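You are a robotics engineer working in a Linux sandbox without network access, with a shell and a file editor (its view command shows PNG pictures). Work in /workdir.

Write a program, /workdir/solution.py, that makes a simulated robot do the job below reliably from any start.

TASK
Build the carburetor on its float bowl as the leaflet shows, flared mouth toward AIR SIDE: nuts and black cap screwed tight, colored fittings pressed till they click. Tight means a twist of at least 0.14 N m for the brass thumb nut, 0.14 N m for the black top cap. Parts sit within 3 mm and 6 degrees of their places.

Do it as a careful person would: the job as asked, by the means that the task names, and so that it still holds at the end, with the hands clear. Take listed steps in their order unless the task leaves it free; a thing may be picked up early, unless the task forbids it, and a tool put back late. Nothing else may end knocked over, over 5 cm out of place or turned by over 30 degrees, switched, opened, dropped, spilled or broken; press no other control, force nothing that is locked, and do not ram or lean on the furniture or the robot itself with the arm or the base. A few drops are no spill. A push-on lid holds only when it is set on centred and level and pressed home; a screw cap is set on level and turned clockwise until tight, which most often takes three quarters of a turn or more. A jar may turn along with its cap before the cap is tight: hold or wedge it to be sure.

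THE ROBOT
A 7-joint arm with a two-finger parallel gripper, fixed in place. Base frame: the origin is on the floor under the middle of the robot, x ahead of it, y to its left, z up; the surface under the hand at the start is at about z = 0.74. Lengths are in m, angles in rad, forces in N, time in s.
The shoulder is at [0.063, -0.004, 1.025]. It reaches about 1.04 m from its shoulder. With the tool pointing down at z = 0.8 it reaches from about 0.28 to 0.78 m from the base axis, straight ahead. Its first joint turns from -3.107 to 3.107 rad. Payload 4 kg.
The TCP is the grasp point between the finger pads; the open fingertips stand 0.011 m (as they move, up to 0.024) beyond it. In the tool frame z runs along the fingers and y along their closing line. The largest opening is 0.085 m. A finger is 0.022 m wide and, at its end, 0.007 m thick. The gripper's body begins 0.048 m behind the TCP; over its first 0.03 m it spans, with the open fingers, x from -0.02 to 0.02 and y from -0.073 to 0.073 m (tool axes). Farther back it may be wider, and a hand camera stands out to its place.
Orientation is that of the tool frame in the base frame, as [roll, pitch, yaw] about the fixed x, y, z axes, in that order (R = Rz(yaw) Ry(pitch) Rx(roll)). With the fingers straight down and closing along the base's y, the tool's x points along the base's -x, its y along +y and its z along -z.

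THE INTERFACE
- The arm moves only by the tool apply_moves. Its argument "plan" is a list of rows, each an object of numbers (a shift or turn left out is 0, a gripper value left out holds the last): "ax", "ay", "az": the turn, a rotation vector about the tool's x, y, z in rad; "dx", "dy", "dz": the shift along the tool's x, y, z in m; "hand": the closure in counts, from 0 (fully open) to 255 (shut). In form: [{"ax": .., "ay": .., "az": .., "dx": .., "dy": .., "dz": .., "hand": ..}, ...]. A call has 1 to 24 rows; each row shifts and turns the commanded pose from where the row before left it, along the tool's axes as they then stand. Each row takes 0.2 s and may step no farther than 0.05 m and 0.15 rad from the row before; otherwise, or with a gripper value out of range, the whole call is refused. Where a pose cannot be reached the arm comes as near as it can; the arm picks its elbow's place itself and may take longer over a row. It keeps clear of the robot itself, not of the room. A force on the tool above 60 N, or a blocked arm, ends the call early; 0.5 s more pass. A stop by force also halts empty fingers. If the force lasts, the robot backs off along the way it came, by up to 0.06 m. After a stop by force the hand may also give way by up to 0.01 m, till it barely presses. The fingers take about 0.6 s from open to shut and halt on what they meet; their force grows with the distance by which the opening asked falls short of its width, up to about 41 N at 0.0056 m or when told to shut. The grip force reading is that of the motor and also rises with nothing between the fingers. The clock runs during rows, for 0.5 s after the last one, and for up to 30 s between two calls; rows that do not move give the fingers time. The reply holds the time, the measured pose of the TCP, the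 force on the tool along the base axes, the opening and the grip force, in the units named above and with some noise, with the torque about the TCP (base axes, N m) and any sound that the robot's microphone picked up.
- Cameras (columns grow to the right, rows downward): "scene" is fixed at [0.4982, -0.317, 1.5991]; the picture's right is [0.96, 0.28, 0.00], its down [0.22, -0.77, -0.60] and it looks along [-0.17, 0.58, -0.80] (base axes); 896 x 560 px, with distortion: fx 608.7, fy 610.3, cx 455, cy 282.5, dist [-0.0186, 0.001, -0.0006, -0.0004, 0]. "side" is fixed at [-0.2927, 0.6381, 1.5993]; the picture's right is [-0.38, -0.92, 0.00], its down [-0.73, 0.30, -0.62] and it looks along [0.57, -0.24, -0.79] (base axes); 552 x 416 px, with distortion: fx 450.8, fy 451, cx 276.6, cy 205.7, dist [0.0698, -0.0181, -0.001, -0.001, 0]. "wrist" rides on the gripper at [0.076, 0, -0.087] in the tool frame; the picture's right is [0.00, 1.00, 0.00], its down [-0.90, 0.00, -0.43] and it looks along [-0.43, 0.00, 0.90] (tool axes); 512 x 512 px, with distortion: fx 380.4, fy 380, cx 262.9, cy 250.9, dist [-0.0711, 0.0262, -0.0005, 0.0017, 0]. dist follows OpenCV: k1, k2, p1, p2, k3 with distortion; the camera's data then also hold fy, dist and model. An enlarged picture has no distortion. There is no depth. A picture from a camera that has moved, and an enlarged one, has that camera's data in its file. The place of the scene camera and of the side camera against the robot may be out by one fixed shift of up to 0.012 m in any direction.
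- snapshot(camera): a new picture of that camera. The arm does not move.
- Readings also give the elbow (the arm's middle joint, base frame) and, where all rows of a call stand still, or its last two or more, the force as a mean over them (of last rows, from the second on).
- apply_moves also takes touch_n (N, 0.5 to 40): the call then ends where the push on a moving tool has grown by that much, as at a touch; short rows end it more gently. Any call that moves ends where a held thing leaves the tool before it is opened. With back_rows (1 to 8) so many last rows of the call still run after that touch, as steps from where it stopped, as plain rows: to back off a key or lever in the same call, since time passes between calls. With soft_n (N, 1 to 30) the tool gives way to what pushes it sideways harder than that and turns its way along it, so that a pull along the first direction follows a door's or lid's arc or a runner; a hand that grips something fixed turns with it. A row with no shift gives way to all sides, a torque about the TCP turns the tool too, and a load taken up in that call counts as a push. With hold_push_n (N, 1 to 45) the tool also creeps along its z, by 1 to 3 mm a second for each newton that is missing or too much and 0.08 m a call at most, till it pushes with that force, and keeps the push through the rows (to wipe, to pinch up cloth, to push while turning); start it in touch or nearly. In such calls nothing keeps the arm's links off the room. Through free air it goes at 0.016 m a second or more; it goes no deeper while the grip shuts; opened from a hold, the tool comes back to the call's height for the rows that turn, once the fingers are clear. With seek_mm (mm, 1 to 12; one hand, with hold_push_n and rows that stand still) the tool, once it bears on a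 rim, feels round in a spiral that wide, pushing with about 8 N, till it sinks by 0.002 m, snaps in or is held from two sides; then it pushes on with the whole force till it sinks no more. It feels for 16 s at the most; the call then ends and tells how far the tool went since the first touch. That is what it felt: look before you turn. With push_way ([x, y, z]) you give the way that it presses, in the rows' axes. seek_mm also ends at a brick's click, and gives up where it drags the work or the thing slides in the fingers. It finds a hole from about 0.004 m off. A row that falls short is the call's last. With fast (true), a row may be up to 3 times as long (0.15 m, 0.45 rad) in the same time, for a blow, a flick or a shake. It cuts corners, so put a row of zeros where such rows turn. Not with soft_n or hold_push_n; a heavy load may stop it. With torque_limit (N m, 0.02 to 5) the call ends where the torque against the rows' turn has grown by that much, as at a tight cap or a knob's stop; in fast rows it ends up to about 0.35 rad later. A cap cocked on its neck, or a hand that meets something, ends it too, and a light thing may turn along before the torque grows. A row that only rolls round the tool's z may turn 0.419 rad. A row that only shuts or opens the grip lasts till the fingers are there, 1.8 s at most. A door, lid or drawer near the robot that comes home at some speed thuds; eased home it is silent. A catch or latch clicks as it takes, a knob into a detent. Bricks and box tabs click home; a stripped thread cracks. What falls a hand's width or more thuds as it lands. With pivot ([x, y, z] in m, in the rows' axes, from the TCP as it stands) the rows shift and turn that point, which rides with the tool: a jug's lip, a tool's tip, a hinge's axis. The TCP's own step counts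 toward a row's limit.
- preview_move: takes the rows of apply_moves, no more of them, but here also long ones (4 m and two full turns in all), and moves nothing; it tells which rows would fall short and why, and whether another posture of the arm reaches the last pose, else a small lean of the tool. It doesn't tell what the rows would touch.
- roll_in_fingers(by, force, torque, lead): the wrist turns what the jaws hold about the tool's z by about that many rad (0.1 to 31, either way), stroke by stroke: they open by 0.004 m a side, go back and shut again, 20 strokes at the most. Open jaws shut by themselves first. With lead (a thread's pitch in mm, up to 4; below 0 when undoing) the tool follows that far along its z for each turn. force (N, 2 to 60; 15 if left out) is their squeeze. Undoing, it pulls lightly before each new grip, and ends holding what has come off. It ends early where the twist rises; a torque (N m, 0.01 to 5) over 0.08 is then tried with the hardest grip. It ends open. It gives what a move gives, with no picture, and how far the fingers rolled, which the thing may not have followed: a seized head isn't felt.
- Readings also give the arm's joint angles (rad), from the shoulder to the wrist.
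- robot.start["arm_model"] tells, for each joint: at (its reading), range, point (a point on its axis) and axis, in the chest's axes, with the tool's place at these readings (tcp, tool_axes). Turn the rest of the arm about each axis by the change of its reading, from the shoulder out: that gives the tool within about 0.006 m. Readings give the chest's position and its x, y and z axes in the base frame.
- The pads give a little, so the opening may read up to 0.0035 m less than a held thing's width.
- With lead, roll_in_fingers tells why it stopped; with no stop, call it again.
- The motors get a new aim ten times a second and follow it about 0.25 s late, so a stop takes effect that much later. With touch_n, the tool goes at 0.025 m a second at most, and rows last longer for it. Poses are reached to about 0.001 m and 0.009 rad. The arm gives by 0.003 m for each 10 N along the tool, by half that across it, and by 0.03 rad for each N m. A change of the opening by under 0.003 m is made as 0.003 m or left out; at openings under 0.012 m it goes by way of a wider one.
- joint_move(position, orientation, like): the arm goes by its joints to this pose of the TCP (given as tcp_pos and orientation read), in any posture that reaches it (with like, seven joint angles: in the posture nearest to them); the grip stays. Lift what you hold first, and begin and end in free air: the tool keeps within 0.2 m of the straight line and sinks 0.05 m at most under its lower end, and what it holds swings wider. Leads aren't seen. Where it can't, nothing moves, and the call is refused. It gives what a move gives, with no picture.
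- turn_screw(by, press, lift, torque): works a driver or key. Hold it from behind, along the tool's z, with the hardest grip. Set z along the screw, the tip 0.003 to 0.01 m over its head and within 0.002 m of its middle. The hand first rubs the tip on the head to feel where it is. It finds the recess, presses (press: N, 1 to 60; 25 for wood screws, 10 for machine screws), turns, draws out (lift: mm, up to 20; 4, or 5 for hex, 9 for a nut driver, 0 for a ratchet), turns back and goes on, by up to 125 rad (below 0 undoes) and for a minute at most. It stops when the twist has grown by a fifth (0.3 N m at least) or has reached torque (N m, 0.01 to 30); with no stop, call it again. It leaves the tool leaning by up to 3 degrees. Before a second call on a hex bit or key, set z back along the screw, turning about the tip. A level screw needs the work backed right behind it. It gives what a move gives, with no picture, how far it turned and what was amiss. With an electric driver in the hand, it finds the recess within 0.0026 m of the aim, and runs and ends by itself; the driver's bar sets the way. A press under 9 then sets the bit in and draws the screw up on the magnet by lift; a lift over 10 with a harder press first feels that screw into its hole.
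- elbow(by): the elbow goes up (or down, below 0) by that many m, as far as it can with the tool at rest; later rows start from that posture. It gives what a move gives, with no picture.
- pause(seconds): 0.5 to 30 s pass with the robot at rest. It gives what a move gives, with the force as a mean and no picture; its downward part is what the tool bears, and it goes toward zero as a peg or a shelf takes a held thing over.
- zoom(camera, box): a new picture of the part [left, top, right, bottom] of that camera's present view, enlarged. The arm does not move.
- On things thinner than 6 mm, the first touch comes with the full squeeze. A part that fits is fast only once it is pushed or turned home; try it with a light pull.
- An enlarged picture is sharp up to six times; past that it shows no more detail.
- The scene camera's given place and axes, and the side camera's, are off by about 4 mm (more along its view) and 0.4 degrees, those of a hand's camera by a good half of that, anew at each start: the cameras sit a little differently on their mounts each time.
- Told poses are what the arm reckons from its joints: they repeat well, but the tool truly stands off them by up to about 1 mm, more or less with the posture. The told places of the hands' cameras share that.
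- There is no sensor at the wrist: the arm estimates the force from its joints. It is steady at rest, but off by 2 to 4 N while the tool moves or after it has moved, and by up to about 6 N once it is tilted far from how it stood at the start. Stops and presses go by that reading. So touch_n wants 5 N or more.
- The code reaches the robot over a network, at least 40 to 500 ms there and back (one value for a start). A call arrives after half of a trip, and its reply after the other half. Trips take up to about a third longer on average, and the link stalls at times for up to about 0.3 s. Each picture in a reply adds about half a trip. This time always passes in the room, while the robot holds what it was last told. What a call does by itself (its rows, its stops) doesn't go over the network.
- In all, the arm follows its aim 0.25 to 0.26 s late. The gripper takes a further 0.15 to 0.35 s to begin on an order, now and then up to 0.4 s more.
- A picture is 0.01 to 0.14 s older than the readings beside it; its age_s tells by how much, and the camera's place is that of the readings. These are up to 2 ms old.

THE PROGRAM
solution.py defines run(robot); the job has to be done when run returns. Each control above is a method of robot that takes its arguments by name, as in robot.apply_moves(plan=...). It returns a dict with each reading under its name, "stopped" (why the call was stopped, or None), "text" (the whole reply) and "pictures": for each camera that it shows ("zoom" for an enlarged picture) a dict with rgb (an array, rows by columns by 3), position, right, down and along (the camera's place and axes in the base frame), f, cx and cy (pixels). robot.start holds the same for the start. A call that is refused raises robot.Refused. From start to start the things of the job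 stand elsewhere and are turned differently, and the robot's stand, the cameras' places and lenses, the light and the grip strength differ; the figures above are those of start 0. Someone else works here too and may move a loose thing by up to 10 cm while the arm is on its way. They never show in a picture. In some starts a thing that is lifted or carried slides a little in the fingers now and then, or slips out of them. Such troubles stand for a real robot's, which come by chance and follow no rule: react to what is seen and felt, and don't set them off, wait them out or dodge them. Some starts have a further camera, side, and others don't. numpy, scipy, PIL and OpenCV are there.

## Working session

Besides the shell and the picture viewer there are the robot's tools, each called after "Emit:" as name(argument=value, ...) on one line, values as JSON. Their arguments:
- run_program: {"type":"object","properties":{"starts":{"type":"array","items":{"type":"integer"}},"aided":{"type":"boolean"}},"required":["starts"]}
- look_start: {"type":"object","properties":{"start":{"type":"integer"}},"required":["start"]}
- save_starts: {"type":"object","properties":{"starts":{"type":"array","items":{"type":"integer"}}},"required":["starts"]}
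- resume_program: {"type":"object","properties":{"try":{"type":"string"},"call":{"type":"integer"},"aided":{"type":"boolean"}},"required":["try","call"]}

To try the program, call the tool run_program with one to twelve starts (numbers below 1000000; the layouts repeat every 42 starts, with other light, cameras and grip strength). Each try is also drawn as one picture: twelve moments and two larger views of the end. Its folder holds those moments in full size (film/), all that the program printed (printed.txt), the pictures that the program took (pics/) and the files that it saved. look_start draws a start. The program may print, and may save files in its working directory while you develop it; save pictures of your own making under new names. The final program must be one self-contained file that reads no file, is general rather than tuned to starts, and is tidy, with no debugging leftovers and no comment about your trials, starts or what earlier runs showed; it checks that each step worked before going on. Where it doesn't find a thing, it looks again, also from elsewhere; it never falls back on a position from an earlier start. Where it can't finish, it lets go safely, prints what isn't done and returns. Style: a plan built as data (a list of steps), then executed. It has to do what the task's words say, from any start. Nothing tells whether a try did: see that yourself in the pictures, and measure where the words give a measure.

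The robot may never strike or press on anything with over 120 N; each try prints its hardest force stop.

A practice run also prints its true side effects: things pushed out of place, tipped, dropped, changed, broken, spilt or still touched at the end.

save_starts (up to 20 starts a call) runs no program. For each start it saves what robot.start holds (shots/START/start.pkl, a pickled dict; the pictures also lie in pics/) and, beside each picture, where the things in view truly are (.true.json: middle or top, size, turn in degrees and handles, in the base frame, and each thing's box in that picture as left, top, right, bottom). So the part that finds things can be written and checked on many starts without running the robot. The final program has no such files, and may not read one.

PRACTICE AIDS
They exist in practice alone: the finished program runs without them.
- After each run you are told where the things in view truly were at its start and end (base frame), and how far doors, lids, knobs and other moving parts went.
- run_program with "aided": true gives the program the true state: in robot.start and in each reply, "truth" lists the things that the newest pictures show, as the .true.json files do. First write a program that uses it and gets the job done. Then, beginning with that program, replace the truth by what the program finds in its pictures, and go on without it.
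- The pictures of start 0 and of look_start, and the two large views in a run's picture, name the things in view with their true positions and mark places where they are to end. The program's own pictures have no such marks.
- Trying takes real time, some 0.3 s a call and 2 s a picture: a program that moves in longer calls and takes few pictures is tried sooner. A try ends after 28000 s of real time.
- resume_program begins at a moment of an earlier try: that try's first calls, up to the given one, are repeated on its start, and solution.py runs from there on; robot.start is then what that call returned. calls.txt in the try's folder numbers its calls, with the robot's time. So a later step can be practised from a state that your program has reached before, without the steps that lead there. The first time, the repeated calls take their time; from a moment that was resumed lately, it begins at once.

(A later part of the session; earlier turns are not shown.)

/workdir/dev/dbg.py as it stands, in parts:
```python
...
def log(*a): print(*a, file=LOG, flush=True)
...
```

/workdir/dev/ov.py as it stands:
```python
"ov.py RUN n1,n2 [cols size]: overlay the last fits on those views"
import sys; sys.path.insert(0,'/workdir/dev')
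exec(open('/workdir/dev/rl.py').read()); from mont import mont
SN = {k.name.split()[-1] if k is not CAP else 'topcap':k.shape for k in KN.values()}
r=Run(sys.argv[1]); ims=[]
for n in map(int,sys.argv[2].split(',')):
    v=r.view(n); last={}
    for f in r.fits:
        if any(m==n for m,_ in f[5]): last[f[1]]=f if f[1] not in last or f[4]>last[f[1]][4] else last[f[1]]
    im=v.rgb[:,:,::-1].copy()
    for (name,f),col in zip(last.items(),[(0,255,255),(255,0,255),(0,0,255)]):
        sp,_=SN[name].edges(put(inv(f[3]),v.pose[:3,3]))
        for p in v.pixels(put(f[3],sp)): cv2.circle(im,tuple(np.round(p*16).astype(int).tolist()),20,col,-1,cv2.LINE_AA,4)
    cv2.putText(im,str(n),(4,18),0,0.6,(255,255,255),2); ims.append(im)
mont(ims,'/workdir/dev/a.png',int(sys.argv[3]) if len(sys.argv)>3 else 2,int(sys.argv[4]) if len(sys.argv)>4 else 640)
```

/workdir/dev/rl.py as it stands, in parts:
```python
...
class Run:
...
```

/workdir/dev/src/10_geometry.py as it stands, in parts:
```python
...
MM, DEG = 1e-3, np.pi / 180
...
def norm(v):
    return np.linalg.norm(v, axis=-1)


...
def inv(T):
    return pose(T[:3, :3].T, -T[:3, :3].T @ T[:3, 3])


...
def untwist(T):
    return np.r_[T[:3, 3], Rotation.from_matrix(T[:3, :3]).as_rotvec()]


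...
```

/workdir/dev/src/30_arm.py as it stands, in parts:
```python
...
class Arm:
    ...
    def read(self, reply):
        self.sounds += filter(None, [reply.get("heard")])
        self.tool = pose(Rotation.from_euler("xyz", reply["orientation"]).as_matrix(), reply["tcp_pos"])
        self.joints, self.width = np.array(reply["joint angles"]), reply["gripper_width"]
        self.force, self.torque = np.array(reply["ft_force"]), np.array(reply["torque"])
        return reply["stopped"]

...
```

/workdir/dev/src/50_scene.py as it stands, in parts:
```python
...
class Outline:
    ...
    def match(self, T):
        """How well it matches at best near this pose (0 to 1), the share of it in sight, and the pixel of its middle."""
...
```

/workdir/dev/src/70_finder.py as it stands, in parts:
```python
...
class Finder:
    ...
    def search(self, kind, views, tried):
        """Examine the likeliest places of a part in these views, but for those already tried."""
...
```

```bash
cd /workdir; grep -h heard runs/026*/log.txt | grep -o "'heard.*" | sort | uniq -c; cat > dev/tw.py <<'E'
import re,glob,sys,numpy as np
for d in sorted(glob.glob('/workdir/runs/%s*'%sys.argv[1]),key=lambda d:int(d.split('start')[1])):
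    L=open(d+'/log.txt').read().split('\n'); step=None; out={}; prev=None; st=False; fine=False
    for l in L:
        if l.startswith('=='): step=int(l.split()[1])
        m=re.search(r'tz=(\S+) w=(\S+) g=(\d+)',l)
        if not m or step not in (4,5,12): continue
        tz=float(m[1])
        if 'torque_limit' in l: prev=tz; st='torque grew' in l; fine=False
        elif "'hand'" in l:
            if prev is not None: out.setdefault(step,[]).append(('f' if fine else '!' if st else '')+'%d'%round(100*(prev-tz)))
            prev=None
        elif prev is not None: prev=tz; fine=True
    for k,v in out.items(): print(d.split('start')[1],k,' '.join(v[:48]))
E
python3 dev/tw.py 026
```

```text
     38 'heard': 'snap'}
1 4 1 2 2 1 0 2 3 1 2 2 5 1 1 3 1 0 2 2 0 2 4 0 !-1 !-19 !0 f29 f30
1 5 2 5 2 2 -2 -1 0 -1 1 -2 3 5 5 -14 -8 10 3 6 -7 -8 2 -10 1 5 -2 !-17 18 !-8 !-10 9 20 23 3 25 24 30 !-15 !-1 !-15 18 !3 14 20 !1 !-12 15 12 22
1 12 !-2 -3 f0 f6 f4 f24 f30
2 4 12 3 -5 10 -2 19 4 -13 -8 -22 -14 -8 11 18 6 17 5 -9 9 -21 -3 4 -12 -2 4 f32 f20
2 5 5 2 7 9 -2 -5 15 2 -2 15 -4 0 -4 -6 6 -4 1 -1 -1 -6 9 -3 -10 -2 6 f18 f27
2 12 2 -4 f2 f19 f-10 f2 f54
3 4 -1 3 0 -3 1 3 -8 1 3 1 -11 3 0 0 2 1 1 4 1 1 4 2 2 !-7 f16 f5 f24
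3 5 !0 -3 3 -4 1 -3 2 2 8 1 -1 2 1 1 -5 -1 -1 5 0 0 1 2 -2 7 4 19 20 12 !-20 f29 f19 f16
3 12 1 f-3 f1 f58 f23
4 4 4 3 5 14 12 11 -5 -7 -8 10 5 -4 -20 -1 -17 -15 16 -7 3 3 3 16 -1 7 27 27 !-19 17 21 23 5 6 26 -6 13 !-22 25 17 13 27 19 15 26 17 !-13 24 26 12
4 5 0 -5 12 -3 f6 f-11 f6 f10 f7
5 4 2 2 6 6 4 4 0 1 0 1 -6 -6 0 -1 0 0 5 -6 1 -1 -2 3 -2 -2 -3 14 11 !-19 !-20 9 !-18 13 !-20 10 !-6 7 !-13 f27 f20
5 5 5 8 -1 1 3 8 -1 -7 0 -5 11 2 6 3 4 6 8 9 -13 -4 -17 -1 0 -1 2 14 !-19 !-8 !-17 !-14 18 !-6 11 0 16 12 4 7 0 7 6 9 17 !-15 19 !-20 5 !-13
5 12 0 8 f0 f41 f4 f2 f8 f-2 f2 f3 f2 f2 f0 f4
6 4 4 3 0 4 1 2 4 3 -6 3 4 4 4 -8 2 4 3 4 5 4 2 7 1 2 4 1 f4 f3 f4 f3 f4 f5 f3 f29 f15
6 5 17 -5 -11 -7 19 3 -11 -1 25 -5 -2 1 10 4 11 8 3 -14 -12 12 9 -25 -25 23 6 20 !-13 11 !11 f13 f1
6 12 2 f3 f6 f7 f36 f32
8 4 -1 -3 1 0 -1 5 -3 -4 4 3 -9 1 1 0 -4 0 -1 8 2 -4 -7 -1 f26 f22 f16
8 5 2 -10 -2 -3 -1 1 -1 6 -1 -5 -3 2 -1 0 -1 4 -2 -2 -2 0 0 -3 3 -1 -3 15 17 21 26 19 f14 f3 f24
8 12 4 f0 f6 f2 f2 f-1 f1 f3 f-1 f4 f3 f4 f-7
9 4 1 1 6 -3 2 -1 1 1 0 2 3 3 1 1 1 3 7 -1 1 3 0 -1 0 0 f2 f33
9 5 2 -3 2 4 -3 3 -16 11 -3 6 4 -3 8 7 2 3 1 2 -9 -6 2 -3 f4 f0 f16 f19 f22 f13 f16 f33 f17 f28 f15 f35
9 12 -2 -1 f3 f33
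10 4 1 1 -3 5 1 4 4 3 0 0 2 0 1 4 2 3 4 4 f3 f2 f1 f2 f28 f20
10 5 3 -2 14 20 14 -16 13 -27 -4 -12 0 0 4 -14 11 7 -5 -8 -1 14 2 15 -1 -1 1 f9 f22
10 12 -10 10 f-8 f25 f-1 f-2 f12 f4 f3
11 4 3 0 -1 -14 -1 7 10 0 1 2 1 8 4 -7 -1 19 6 -1 3 5 3 4 19 !-3 17 29 19 18 !-15 20 6 27 !-9 !9 19 !-13 23 33 9 16 27 22 7 16 26 25 !-14 12
11 5 -1 1 2 4 4 1 14 0 0 2 2 -3 0 3 1 2 0 0 0 0 4 2 2 0 1 !-5 !-13 !-10 36 !-9 2 5 -9 !-4 f-2 f31
11 12 8 3 f-3 f41 f-7 f1 f9 f56
13 4 5 6 8 -1 -6 8 -1 -11 -4 0 -7 3 2 0 -6 -11 3 -7 3 12 3 4 16 18 22 18 25 28 f38 f18
13 5 2 1 3 2 1 0 2 1 4 2 1 0 11 -11 -2 1 0 -1 2 -1 1 2 -1 -3 0 -1 3 1 0 11 26 !-5 20 17 29 19 24 !-4 37 11 22 16 18 10 !-1 31 22 25
14 4 1 1 2 0 3 3 7 -2 -2 5 6 7 2 -2 4 -3 -2 4 1 6 -4 3 10 5 1 f19 f20 f18 f11 f19 f20
14 5 0 4 5 3 4 6 4 f6 f5 f7 f10 f4 f6 f4 f8 f3 f8 f3 f9
```

```bash
cd /workdir; for s in 1 2 3 4 5 6 8 9 10 11 13 14; do echo -n "$s: "; awk '/^== 2 /{f=1} /^== 3 /{printf " | "} /^== 4 /{f=0} f&&/^# over/{printf "%.1f ",$3} f&&/^# trouble/{printf "TROUBLE "}' runs/026_start$s/log.txt | cut -c1-300; echo; done; awk '/^== 3 /{f=1} /^== 4 /{f=0} f' runs/026_start6/log.txt | cut -c1-140 | sed -n 3,42p
```

```text
1: 4.8  | 0.2 

2: 4.1  | -0.0 

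3: 4.7  | TROUBLE -0.1 -0.3 

4: 4.4  | 0.1 

5: 4.6  | 0.1 

6: 4.0  | 23.1 22.9 23.1 22.9 22.8 22.2 23.2 6.5 7.3 6.5 7.7 7.0 7.3 7.2 7.2 7.3 6.7 6.7 6.2 5.9 5.6 5.3 6.4 5.8 5.9 5.9 8.2 7.8 7.3 6.8 TROUBLE 2.3 0.1 

8: 5.6  | 0.2 

9: 4.4  | 22.3 22.2 21.7 20.4 22.2 22.2 22.2 22.0 22.1 22.1 22.1 22.2 22.2 22.1 22.1 22.4 22.0 22.1 20.4 4.8 4.0 4.0 5.1 4.9 6.0 6.0 6.2 6.2 6.7 6.7 TROUBLE 3.6 3.4 3.8 3.9 4.0 4.2 4.0 3.9 3.2 3.5 3.9 3.8 2.5 2.2 -0.4 

10: 4.9  | -0.0 

11: 4.7  | -0.3 

13: 5.1  | -0.3 

14: 4.0  | -0.4 

  118 joint {} z=180.1 F=[-0.9  0.1  0.5] tz=-0.150 w=64.0 g=0  
# examine carburetor body [(0.59, 0.81, 1.0), (0.58, 0.8, 1.0), (0.29, 0.41, 1.0), (0.33, 0.48, 1.0)]
# grasp (41, 0, 51.5, 0, 0)
  120 apply {'n': 1, 'hand': 99} z=180.2 F=[-0.8  0.2  0.5] tz=-0.150 w=52.0 g=0  
  121 joint {} z=137.3 F=[-0.7 -1.5  0.5] tz=-0.010 w=52.0 g=0  
# confirm 0.85 [0.2 0.3 0. ]
  123 apply {'n': 2} z=112.4 F=[-1.9 -1.5  0.6] tz=-0.050 w=52.0 g=0  
  124 apply {'touch_n': 6, 'n': 14} z=72.5 F=[-0.1 -0.3  2. ] tz=0.030 w=52.0 g=0  
# confirm 0.89 [-0.3  0.4  0. ]
# off [ 0.2 -0.3 -0.4]
  126 apply {'n': 1, 'hand': 156} z=72.8 F=[-0.8 -1.2  2.1] tz=-0.050 w=39.2 g=26  
  127 apply {'n': 2} z=83.4 F=[-1.7 -0.3 -3.1] tz=-0.060 w=39.2 g=26  
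  128 apply {'n': 6} z=118.3 F=[-1.3 -0.5 -3.2] tz=-0.170 w=39.2 g=25  
# hold 0.86 [ 0.1  0.   0.2  0.3 -0.1 -0.2]
#   err [-1.7 -0.4 -1.5] tilt 0/0 
  130 joint {} z=173.4 F=[-0.6 -0.5 -2.9] tz=0.030 w=39.2 g=26  
  131 joint {} z=173.1 F=[-1.9 -0.3 -2.5] tz=0.040 w=39.2 g=26  
  132 joint {} z=161.0 F=[-0.6 -2.7 -2.2] tz=0.090 w=39.2 g=27  
# hold 0.50 [ 0.4  0.2  1.3  0.  -0.4 -0.4]
#   err [-0.2  0.3  3.3] tilt 1/1 !!
# onto 0.93 [-0.3 -0.7  0.1]
  134 apply {'n': 2} z=151.8 F=[-0.3 -0.8  0.6] tz=0.230 w=39.2 g=26  
# hold 0.52 [ 0.5  0.1  1.   0.  -0.6 -0.4]
#   err [0.3 0.4 3.3] tilt 0/2 !!
# onto 0.95 [-0.  -0.1  0. ]
  136 apply {'n': 1} z=151.7 F=[-0.9 -0.7  2.3] tz=0.220 w=39.2 g=26  
  137 apply {'touch_n': 6, 'n': 16} z=151.5 F=[-1.5 -1.4 -1. ] tz=-0.050 w=39.2 g=27 stopped in row 6: TOUCH 
# over 23.05
  138 apply {'touch_n': 12, 'n': 17} z=151.3 F=[-1.1 -0.2 -0.9] tz=0.080 w=39.2 g=27 stopped in row 7: TOUCH 
# over 22.85
  139 apply {'n': 1} z=155.6 F=[-0.7 -0.3 -3.4] tz=-0.100 w=39.2 g=26  
# hold 0.44 [ 0.5 -0.1  0.6  0.1 -0.7  0. ]
#   err [0.5 2.3 3.3] tilt 0/1 !!
  141 apply {'n': 1} z=154.7 F=[-2.  -0.6 -1.7] tz=-0.130 w=39.2 g=26  
  142 apply {'touch_n': 6, 'n': 20} z=151.2 F=[-2.  -1.1  0.5] tz=0.220 w=39.2 g=25 stopped in row 6: TOUCH 
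# over 23.13
  143 apply {'touch_n': 12, 'n': 17} z=151.0 F=[-0.2 -0.8 -0.9] tz=0.110 w=39.2 g=26 stopped in row 7: TOUCH 
# over 22.94
  144 apply {'n': 1} z=155.2 F=[-0.6 -0.8 -2.3] tz=0.040 w=39.2 g=26  
# hold 0.46 [ 0.1 -0.1  0.7  0.1 -0.  -0.1]
```

```bash
cd /workdir; python3 dev/ov.py 026_start6 129,133,135,140; python3 - <<'E'
exec(open('/workdir/dev/rl.py').read())
for name,ns in (('026_start6',(133,)),):
  r=Run(name)
  for n in ns:
    F=[f for f in r.fits if f[0]==n and f[1]=='body']
    for f in F: print(n,'%.2f'%f[4],untwist(inv(F[0][2])@f[2])/np.repeat((MM,DEG),3),untwist(inv(F[0][2])@f[3])/np.repeat((MM,DEG),3))
E
awk '/^== 3 /{f=1} /^== 4 /{f=0} f' runs/026_start9/log.txt | grep '^#' | cut -c1-100 | sed -n 3,22p
```

```text
133 0.50 [0. 0. 0. 0. 0. 0.] [ 0.18 -0.08 -1.29 -0.39  0.04  0.38]
133 0.51 [0. 0. 0. 0. 0. 0.] [ 0.31  0.15 -1.   -0.37 -0.06  0.62]
133 0.40 [-0.   -7.78  0.52 -8.   -0.   -0.  ] [-0.37 -7.14 -0.24 -7.46  0.46  0.39]
133 0.44 [-0.    7.78  0.57  8.    0.    0.  ] [-0.32  7.81  0.39  7.99  0.28  0.02]
133 0.42 [ -0.   -19.13   3.32 -20.     0.    -0.  ] [ -0.18 -19.24   3.09 -20.3    0.2    0.29]
133 0.38 [ 0.   19.11  3.43 20.    0.    0.  ] [ 0.1  19.35  3.32 20.28 -0.21  0.13]
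133 0.55 [-0.    0.01 -3.    0.    0.    0.  ] [-0.01  0.02 -3.39 -0.2   0.13  0.37]
133 0.43 [-0.   -7.77 -2.48 -8.   -0.   -0.  ] [-0.15 -7.52 -2.52 -7.61  0.09  0.38]
133 0.50 [-0.    7.79 -2.43  8.    0.    0.  ] [-0.18  6.95 -2.74  6.72  0.15 -0.01]
133 0.37 [ -0.   -19.12   0.32 -20.     0.    -0.  ] [  0.04 -19.21   0.8  -19.87  -0.12   0.3 ]
133 0.44 [-0.   19.13  0.43 20.    0.    0.  ] [-0.42 19.37  0.21 20.29  0.19  0.39]
133 0.57 [-0.    0.03 -7.    0.    0.    0.  ] [-0.3   0.19 -6.67  0.41  0.24  0.59]
133 0.46 [ 0.   -7.75 -6.48 -8.   -0.   -0.  ] [-0.2  -7.83 -6.82 -8.26  0.03 -0.39]
133 0.52 [-0.    7.81 -6.43  8.    0.    0.  ] [ 0.    6.55 -5.87  6.56 -0.15 -0.07]
133 0.36 [ -0.   -19.1   -3.68 -20.     0.    -0.  ] [  0.04 -18.59  -3.48 -18.95  -0.31  -0.08]
133 0.40 [-0.   19.14 -3.57 20.    0.    0.  ] [-0.36 18.75 -3.53 19.52  0.28 -0.23]
133 0.46 [ -0.     0.06 -12.     0.     0.     0.  ] [  0.27  -0.16 -11.29   0.09  -0.23   0.54]
133 0.43 [ -0.    -7.73 -11.48  -8.    -0.    -0.  ] [ -0.39  -7.14 -11.6   -7.17   0.37  -0.01]
133 0.53 [ -0.     7.84 -11.43   8.     0.     0.  ] [ -0.27   7.88 -11.4    8.1    0.18   0.18]
133 0.27 [ -0.   -19.07  -8.68 -20.     0.    -0.  ] [  0.18 -19.65  -8.55 -20.92  -0.08   0.  ]
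133 0.42 [ 0.   19.17 -8.57 20.    0.    0.  ] [-0.11 18.87 -8.75 19.54  0.07  0.07]
# confirm 0.79 [-0.   0.1 -0. ]
# confirm 0.79 [-0.1 -0.  -0. ]
# off [ 0.2 -0.3  0.3]
# hold 0.80 [ 0.  -0.1  0.  -0.  -0.  -0. ]
#   err [-0.9  2.6 -0.6] tilt 0/0 !!
# hold 0.42 [ 0.4 -0.   1.1 -0.  -0.4  0.3]
#   err [1.3 1.9 3.2] tilt 1/1 !!
# onto 0.89 [-0.4 -0.1  0.1]
# hold 0.46 [ 0.5  0.2  1.1 -0.1 -0.5  0.3]
#   err [1.8 1.2 3.3] tilt 0/2 !!
# onto 0.97 [ 0.2  0.2 -0. ]
# over 22.31
# over 22.22
# hold 0.46 [ 0.2  0.1  1.3 -0.  -0.1  0.2]
#   err [1.4 1.8 3.3] tilt 0/2 !!
# over 21.73
# over 20.43
# hold 0.46 [0.  0.3 1.1 0.  0.2 0. ]
#   err [1.5 0.8 3.2] tilt 0/4 !!
# over 22.23
```

View /workdir/dev/a.png

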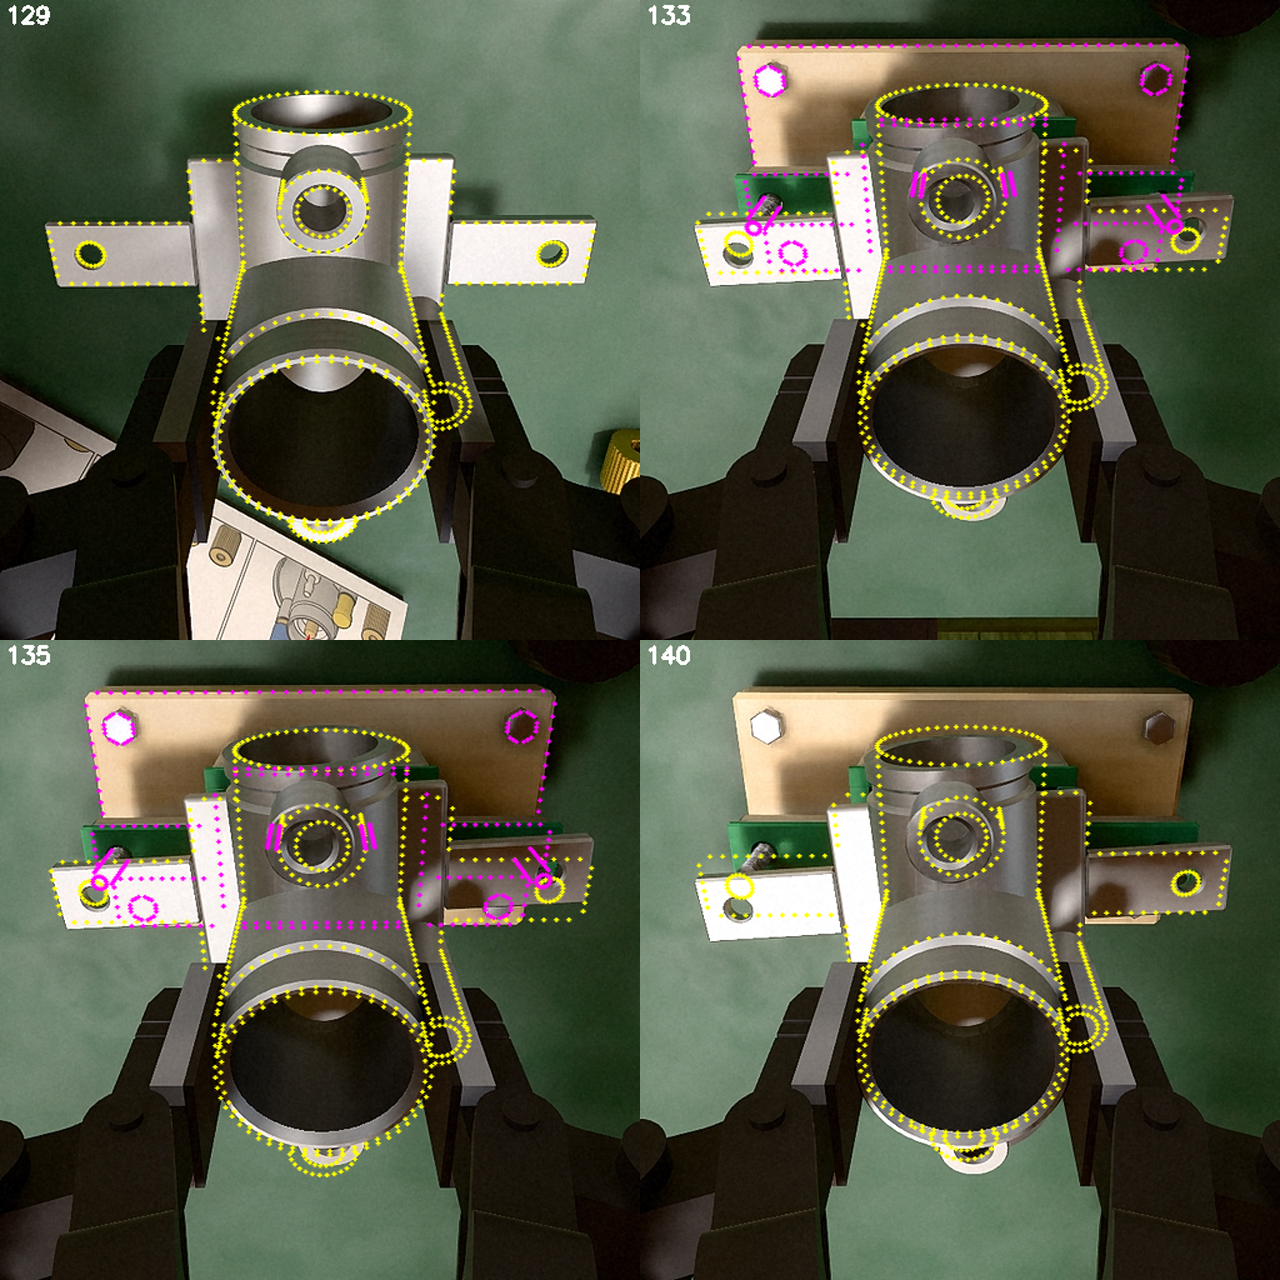

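```bash
cd /workdir; cat > dev/slips.py <<'E'
import re,glob,sys,numpy as np
for d in sorted(glob.glob('/workdir/runs/%s*'%sys.argv[1]),key=lambda d:int(d.split('start')[1])):
    L=open(d+'/log.txt').read().split('\n'); step=None; n=0; said=0
    for i,l in enumerate(L):
        if l.startswith('=='): step=' '.join(l.split()[1:4]); said=0
        m=re.match(r'  (\d+) ',l)
        if m: n=int(m[1])
        if l.startswith('# grasp'): said=0; first=None
        if l.startswith('# hold'):
            v=[float(x) for x in re.findall(r'-?\d+\.?\d*',l)]; e=L[i+1] if 'err' in L[i+1] else ''
            ev=[float(x) for x in re.findall(r'-?\d+\.?\d*',e)]
            first=first or v[0]
            bad=v[0]<.6 or v[0]<.75*first or np.linalg.norm(v[1:4])>2 or np.linalg.norm(v[4:])>3.5 or ev and (np.linalg.norm(np.array(ev[:3])+(0,0,1.2))>3 or abs(ev[3]-ev[4])>3)
            if bad and said<2: said+=1; print(d.split('start')[1],step,n+1,'%.2f'%first,l[7:],e[4:])
E
python3 dev/slips.py 026 | cut -c1-150
```

```text
1 7 blue choke 802 0.48 0.48 [ 0.5  0.4  0.2  0.  -0.7  0. ] err [-0.8 -1.4 -1.4] tilt 93/92 
1 10 needle in 921 0.98 0.98 [ 3.2  0.6  1.   0.5 -8.7  0. ] err [ 1.9 -0.2 -1.5] tilt 5/4 
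1 13 red boot 1090 0.80 0.80 [ 0.3  0.4  0.1 -0.  -0.6 -0. ] err [ 2.8 -2.5 -1.4] tilt 90/90 !!
2 3 body over 134 0.84 0.82 [-0.1  0.1  0.2 -0.   0.3 -0.1] err [ 1.4  2.6 -0.4] tilt 0/0 !!
3 3 body over 158 0.74 0.77 [-0.5  0.2  3.5 -0.1  1.2  1.4] err [ 2.   1.9 -1.4] tilt 1/2 !!
5 3 body over 136 0.78 0.67 [ 0.1 -0.2  3.4 -0.3  0.2 -1.4] err [ 0.5 -1.5 -0.6] tilt 0/1 
5 4 first thumb 188 0.92 0.85 [-0.   0.   2.6 -0.2  0.7  0. ] err [-0.6 -0.6 -1.3] tilt 1/0 
5 5 second thumb 406 0.89 0.72 [-0.5  0.1 -1.5  0.   0.9  0.3] err [-0.1 -2.4 -4.2] tilt 91/92 !!
5 5 second thumb 408 0.89 0.75 [-0.3  0.1 -1.7  0.   0.2  0.3] err [ 0.2 -1.9 -3.7] tilt 89/91 !!
5 7 blue choke 865 0.63 0.63 [ 0.4  0.1  0.2 -0.1 -0.2 -0.1] err [-2.1 -2.  -3. ] tilt 92/92 !!
5 7 blue choke 869 0.63 0.91 [ 0.9  0.2 -0.3  0.  -0.5  0. ] err [-0.2 -1.4  1.8] tilt 0/1 
5 13 red boot 1207 0.98 0.98 [ 0.1  0.2  0.2 -0.  -0.1  0.1] err [-2.5 -2.6 -1.7] tilt 90/90 !!
6 3 body over 133 0.86 0.50 [ 0.4  0.2  1.3  0.  -0.4 -0.4] err [-0.2  0.3  3.3] tilt 1/1 !!
6 3 body over 135 0.86 0.52 [ 0.5  0.1  1.   0.  -0.6 -0.4] err [0.3 0.4 3.3] tilt 0/2 !!
6 5 second thumb 568 0.99 0.98 [ 2.  -0.1 -0.6 -0.   0.2 -0. ] err [-1.7  0.4  0.5] tilt 0/0 
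6 7 blue choke 798 0.58 0.58 [ 0.5 -0.2  0.1 -0.1 -0.7 -0.1] err [-2.5  2.3 -1.3] tilt 93/92 !!
6 12 black cap 972 0.96 0.92 [ 1.1 -0.   6.8  0.3  2.6 -0.1] err [-1.1 -0.6 -0.6] tilt 3/2 
8 4 first thumb 181 0.95 0.95 [-0.  -0.2  0.  -0.1  0.1 -0.1] err [-3.1 -0.3 -2.1] tilt 90/90 !!
8 7 blue choke 634 0.69 0.69 [-0.   0.  -0.4 -0.   0.1 -0. ] err [-1.3 -0.6 -1.7] tilt 5/0 
8 7 blue choke 638 0.69 0.73 [ 0.1  0.  -0.6 -0.  -0.4 -0. ] err [-0.3 -0.8 -1. ] tilt 0/5 
9 3 body over 130 0.80 0.42 [ 0.4 -0.   1.1 -0.  -0.4  0.3] err [1.3 1.9 3.2] tilt 1/1 !!
9 3 body over 132 0.80 0.46 [ 0.5  0.2  1.1 -0.1 -0.5  0.3] err [1.8 1.2 3.3] tilt 0/2 !!
10 7 blue choke 636 0.78 0.78 [ 0.2  0.   0.1 -0.  -0.2 -0. ] err [ 2.9 -1.7 -1.6] tilt 92/92 !!
11 5 second thumb 565 0.99 0.99 [5.4 0.2 9.9 0.1 0.2 0.1] err [-0.1  1.2 -0.1] tilt 90/90 
11 7 blue choke 867 0.76 0.76 [-0.4  0.3 -0.6 -0.   0.7 -0. ] err [ 1.3 -0.6  0.3] tilt 4/0 
11 7 blue choke 871 0.76 0.81 [-0.3  0.2 -0.7 -0.   0.5  0. ] err [ 0.8 -0.1 -0.4] tilt 0/4 
11 10 needle in 963 0.94 0.94 [ 2.   0.8  0.1  0.8 -7.3  0. ] err [ 0.4 -0.7 -0.3] tilt 8/3 
11 10 needle in 967 0.94 0.99 [-0.1  0.   0.2 -0.   0.1 -0. ] err [-0.2 -2.  -1.1] tilt 0/5 
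11 13 red boot 1141 0.96 0.97 [-0.1  0.4  0.   0.   0.2  0. ] err [ 2.8  1.8 -0.5] tilt 90/90 !!
11 13 red boot 1155 0.80 0.80 [ 0.4  0.4  0.2 -0.1 -0.5 -0.1] err [ 2.8  2.3 -0.6] tilt 91/90 !!
13 1 second float 78 0.52 0.52 [ 0.7  0.4  0.2 -0.  -1.6  0.2] err [ 1.8 -1.  -0.9] tilt 91/0 
13 1 second float 82 0.52 0.51 [ 0.6  0.3  0.1 -0.  -2.1  0.2] err [ 1.3 -0.2  0.1] tilt 1/91 
13 1 second float 100 0.73 0.73 [ 0.4  0.5  0.1 -0.  -1.   0.1] err [ 1.5 -0.1 -0.7] tilt 1/90 
13 1 second float 104 0.73 0.74 [-0.6  0.5 -0.4 -0.   1.2  0.1] err [ 1.6 -1.  -0.4] tilt 2/90 
13 3 body over 280 0.80 0.72 [ 0.1  0.3  0.2  0.  -0.1 -0.1] err [ 2.8  1.2 -1.6] tilt 0/0 !!
13 5 second thumb 533 0.97 0.82 [-0.4  0.4  2.5 -0.2  1.6  0. ] err [-0.  -0.6 -0.3] tilt 1/0 
13 7 blue choke 985 0.55 0.55 [ 0.5  0.5  0.2  0.1 -0.6  0.1] err [ 0.  -1.4 -1.1] tilt 92/92 
13 10 needle in 1093 0.98 0.98 [ 2.9  0.9  1.6  0.6 -8.2  0.1] err [ 2.9 -1.3 -1.5] tilt 6/3 !!
13 10 needle in 1097 0.98 0.96 [-0.2  0.1  0.1 -0.   0.2 -0. ] err [-0.4 -1.8 -2.8] tilt 0/4 !!
```

```bash
cd /workdir; awk '/^== 13 /{f=1} f' runs/026_start6/log.txt | grep '^#' | cut -c1-120 | tail -22; grep -h 'examine float' runs/026*/log.txt | cut -c16-110; grep -h '^# check' runs/026*/log.txt | awk '{gsub(/[\[\]]/," "); if ($3<0.7 || sqrt($4^2+$5^2+$6^2)>1.8 || sqrt($7^2+$8^2)>3) print}' | wc -l
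```

```text
# over 10.82
# hold 0.77 [ 0.8 -0.3 -0.3 -0.1 -1.4 -0.1]
#   err [-1.4  0.5  0.4] tilt 1/3 
# over 10.42
# over 10.28
# hold 0.74 [ 0.6 -0.3 -0.2 -0.  -0.8 -0.1]
#   err [-1.2  0.1  0.7] tilt 1/2 
# over 10.05
# over 9.68
# hold 0.76 [ 0.5 -0.3 -0.2 -0.1 -0.9 -0.1]
#   err [-1.6 -0.   0.3] tilt 1/3 
# over 6.59
# over 6.39
# pressed [0.6 0.5 2.1] [-0.8 -1.9  4.9] []
# pressed [-0.1 -0.1  1.8] [-0.8 -2.3  6.7] []
# pressed [0.4 0.3 1.7] [-1.9 -2.8 11.6] []
# pressed [0.4 0.4 0.9] [-0.8 -0.9 14.1] ['snap']
# check 0.89 [ 0.5 -1.7  3.8  0.4 -0.1 -0. ]
# check 0.90 [-0.7 -2.6  0.7  0.6 -0.3 -0. ]
# trouble the red cable boot does not sit in its place
# examine red cable boot [(0.0, 0.92, 1.0), (0.0, 0.0, 1.0), (0.0, 0.0, 0.0), (0.0, 0.0, 0.0)]
# truth red cable boot [0.1 2. ] z [149, 176] tilt 0
 [(0.85, 0.95, 1.0), (0.85, 0.95, 1.0), (0.64, 0.72, -0.0), (0.06, 0.1, -0.0)]
 [(0.61, 0.68, -0.0), (0.84, 0.94, 1.0), (0.61, 0.68, -0.0), (0.09, 0.14, 0.0)]
 [(0.44, 0.52, -0.0), (0.75, 0.87, 1.0), (0.52, 0.6, 0.0), (0.15, 0.23, 0.0)]
 [(0.66, 0.77, 1.0), (0.66, 0.76, 1.0), (0.51, 0.58, 0.0), (0.11, 0.19, -0.0)]
 [(0.87, 0.94, 1.0), (0.87, 0.94, 1.0), (0.83, 0.91, -0.0), (0.33, 0.46, 0.0)]
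 [(0.55, 0.62, -0.0), (0.71, 0.81, 1.0), (0.51, 0.58, -0.0), (0.12, 0.2, 0.0)]
 [(0.76, 0.83, -0.0), (0.85, 0.93, 1.0), (0.77, 0.84, -0.0), (0.35, 0.49, -0.0)]
 [(0.8, 0.91, 1.0), (0.79, 0.9, 1.0), (0.81, 0.92, 0.0), (0.39, 0.55, -0.0)]
 [(0.6, 0.67, 1.0), (0.6, 0.67, 1.0), (0.74, 0.82, 0.0), (0.24, 0.34, 0.0)]
 [(0.76, 0.87, 1.0), (0.78, 0.89, 1.0), (0.76, 0.87, -0.0), (0.47, 0.67, -0.0)]
 [(0.79, 0.91, 1.0), (0.76, 0.87, 1.0), (0.63, 0.73, -0.0), (0.23, 0.33, -0.0)]
 [(0.65, 0.74, -0.0), (0.82, 0.93, 1.0), (0.64, 0.72, -0.0), (0.12, 0.2, 0.0)]
 [(0.72, 0.83, 1.0), (0.72, 0.83, 1.0), (0.55, 0.63, -0.0), (0.19, 0.29, 0.0)]
 [(0.79, 0.9, 1.0), (0.79, 0.9, 1.0), (0.65, 0.73, -0.0), (0.19, 0.3, -0.0)]
 [(0.83, 0.95, 1.0), (0.83, 0.95, 1.0), (0.65, 0.75, -0.0), (0.12, 0.2, -0.0)]
 [(0.67, 0.74, -0.0), (0.9, 0.99, 1.0), (0.63, 0.69, -0.0), (0.1, 0.16, -0.0)]
 [(0.74, 0.81, -0.0), (0.84, 0.92, 1.0), (0.74, 0.81, -0.0), (0.33, 0.46, -0.0)]
 [(0.63, 0.69, -0.0), (0.85, 0.93, 1.0), (0.63, 0.69, -0.0), (0.07, 0.12, -0.0)]
 [(0.61, 0.68, -0.0), (0.77, 0.86, 1.0), (0.6, 0.67, -0.0), (0.08, 0.14, -0.0)]
 [(0.55, 0.65, 0.0), (0.73, 0.86, 1.0), (0.56, 0.65, 0.0), (0.21, 0.33, -0.0)]
 [(0.62, 0.7, -0.0), (0.79, 0.89, 1.0), (0.64, 0.72, -0.0), (0.2, 0.31, 0.0)]
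 [(0.65, 0.71, -0.0), (0.78, 0.85, 1.0), (0.65, 0.71, -0.0), (0.2, 0.3, -0.0)]
 [(0.7, 0.78, 0.0), (0.8, 0.89, 1.0), (0.67, 0.74, 0.0), (0.38, 0.55, -0.0)]
 [(0.61, 0.66, -0.0), (0.78, 0.85, 1.0), (0.61, 0.66, -0.0), (0.18, 0.27, -0.0)]
 [(0.82, 0.9, 1.0), (0.81, 0.89, 1.0), (0.72, 0.79, -0.0), (0.28, 0.39, 0.0)]
31
```

```bash
cd /workdir; for s in 1 2 3 4 5 6 8 9 10 11 13 14; do awk -v s=$s '/^==/{st=$2" "$3" "$4} /^# check/{l=$0; gsub(/[\[\]]/," "); if (($3<0.7 || sqrt($4^2+$5^2+$6^2)>1.8 || sqrt($7^2+$8^2)>3)&&st!~/thumb/) print s, st, l}' runs/026_start$s/log.txt; done | cut -c1-100; grep -B12 -A3 'no free way' runs/026_start3/log.txt | cut -c1-150
```

```text
1 10 needle in # check 0.62 [ 0.3  0.8 -1.3 -0.9  1.  -0. ]
2 12 black cap # check 0.84 [-0.6 -0.5  2.3  0.4 -0.8  0. ]
5 7 blue choke # check 0.98 [-0.1 -0.1  1.9 -0.6 -0.4 -0. ]
5 10 needle in # check 0.84 [-0.6  0.1  1.8  0.7 -1.3  0. ]
5 13 red boot # check 0.80 [ 0.4 -0.2 -1.8  0.7 -0.1  0. ]
6 12 black cap # check 0.89 [-0.  -1.6 -2.7  1.4  0.1 -0. ]
6 12 black cap # check 0.99 [-1.  -2.  -0.5  0.2  0.3  0. ]
6 13 red boot # check 0.89 [ 0.5 -1.7  3.8  0.4 -0.1 -0. ]
6 13 red boot # check 0.90 [-0.7 -2.6  0.7  0.6 -0.3 -0. ]
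8 12 black cap # check 0.94 [ 0.7  0.  -2.2 -0.9  0.2  0. ]
8 13 red boot # check 0.88 [-0.   0.6  1.8 -0.3 -0.3  0. ]
9 10 needle in # check 0.85 [ 0.6 -0.2  1.7  0.4  0.5  0. ]
10 0 first float # check 0.93 [-0.  -0.2 -2.2 -0.1  0.4  0.5]
10 1 second float # check 0.93 [-0.1 -0.2 -2.  -0.  -0.2  1.7]
11 10 needle in # check 0.64 [-0.3  1.1 -0.5 -1.2 -0.4 -0. ]
11 13 red boot # check 0.88 [-1.1 -1.7  1.1  0.5 -0.2 -0. ]
13 10 needle in # check 0.69 [ 0.5  0.6 -0.9 -0.5 -0.2  0. ]
14 1 second float # check 0.93 [ 0.1 -0.3  2.   0.   0.1  0.8]
  120 apply {'n': 1, 'hand': 99} z=178.8 F=[ 1.  -0.9 -0.9] tz=-0.220 w=52.2 g=0  
  121 joint {} z=137.9 F=[ 1.5 -1.6 -1.3] tz=-0.040 w=52.2 g=0  
# confirm 0.79 [0.  0.2 0. ]
  123 apply {'n': 2} z=111.2 F=[ 1.  -0.4  2.1] tz=-0.150 w=52.2 g=0  
  124 apply {'touch_n': 6, 'n': 13} z=72.5 F=[ 2.7 -1.   0.4] tz=0.020 w=52.2 g=0  
# confirm 0.81 [0.1 0.1 0. ]
# off [-0.1  0.4 -0.2]
  126 apply {'n': 1, 'hand': 156} z=72.9 F=[ 2.5 -1.4  0.6] tz=0.020 w=39.2 g=37  
  127 apply {'n': 2} z=82.8 F=[ 1.8 -1.6 -5.6] tz=-0.100 w=39.2 g=37  
  128 apply {'n': 6} z=117.4 F=[ 2.4  0.  -3.6] tz=-0.120 w=39.2 g=37  
# hold 0.81 [ 0.1  0.3  0.3 -0.  -0.1 -0.1]
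#   err [ 0.8 -0.5 -1.1] tilt 0/0 
# trouble no free way for the hand
  130 apply {'n': 4} z=187.1 F=[ 0.9 -2.  -3.2] tz=-0.200 w=39.2 g=37  
  131 joint {} z=173.3 F=[ 3.7 -1.  -4.2] tz=-0.120 w=39.2 g=37  
  132 joint {} z=87.8 F=[ 2.5 -1.8 -2.6] tz=-0.180 w=39.2 g=36  
```

```bash
cd /workdir; grep -n -B6 -m2 'examine float' runs/026_start13/log.txt | tail -7 | cut -c1-120; python3 - <<'E'
exec(open('/workdir/dev/rl.py').read())
r=Run('026_start13'); print([(f[0],f[1],round(f[4],2),[n for n,_ in f[5]]) for f in r.fits if f[1]=='float' and 60<f[0]<72])
r=Run('026_start11'); print([(f[0],round(f[4],2),[n for n,_ in f[5]]) for f in r.fits if f[1]=='needle'])
E
```

```text
75-  63 apply {'n': 6} z=122.0 F=[-0.5 -2.2 -0.5] tz=-0.140 w=32.0 g=0  
76-# check 0.78 [ 0.6  0.2  0.8 -0.3  0.5  4. ]
77-# truth black float [-17.  -1.] z [24, 48] tilt 0 yaw 6.2
78-== 1 second float on its pin call 64 cpu 50 wall 341
79-  65 joint {} z=113.1 F=[ 0.8 -0.9  0.9] tz=-0.050 w=32.0 g=0  
80-  67 joint {} z=108.5 F=[-0.7 -0.5  2. ] tz=0.000 w=32.0 g=0  
81:# examine float [(0.8, 0.91, 1.0), (0.79, 0.9, 1.0), (0.81, 0.92, 0.0), (0.39, 0.55, -0.0)]
[(64, 'float', 0.78, [64]), (64, 'float', 0.8, [64]), (64, 'float', 0.36, [64]), (64, 'float', 0.45, [64]), (64, 'float', 0.34, [64]), (68, 'float', 0.91, [66, 68]), (68, 'float', 0.9, [66, 68]), (68, 'float', 0.92, [66, 68]), (68, 'float', 0.55, [66, 68]), (71, 'float', 0.63, [71])]
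[(37, 0.71, [3, 5, 7, 9, 11, 13, 15, 17, 19]), (953, 0.83, [951, 953]), (953, 0.21, [951, 953]), (953, 0.95, [951, 953]), (953, 0.23, [951, 953]), (956, 1.0, [956]), (959, 0.99, [959]), (963, 0.75, [963]), (963, 0.76, [963]), (963, 0.94, [963]), (963, 0.6, [963]), (963, 0.99, [963]), (963, 0.48, [963]), (963, 0.65, [963]), (963, 0.88, [963]), (963, 0.52, [963]), (963, 0.99, [963]), (963, 0.52, [963]), (963, 0.56, [963]), (963, 0.83, [963]), (963, 0.47, [963]), (963, 0.88, [963]), (963, 0.49, [963]), (963, 0.5, [963]), (963, 0.8, [963]), (963, 0.42, [963]), (963, 0.89, [963]), (963, 0.43, [963]), (967, 0.99, [967]), (969, 0.99, [969]), (974, 0.99, [974]), (979, 0.93, [979]), (986, 0.64, [986]), (986, 0.64, [986]), (986, 0.58, [986]), (986, 0.59, [986]), (986, 0.56, [986])]
```

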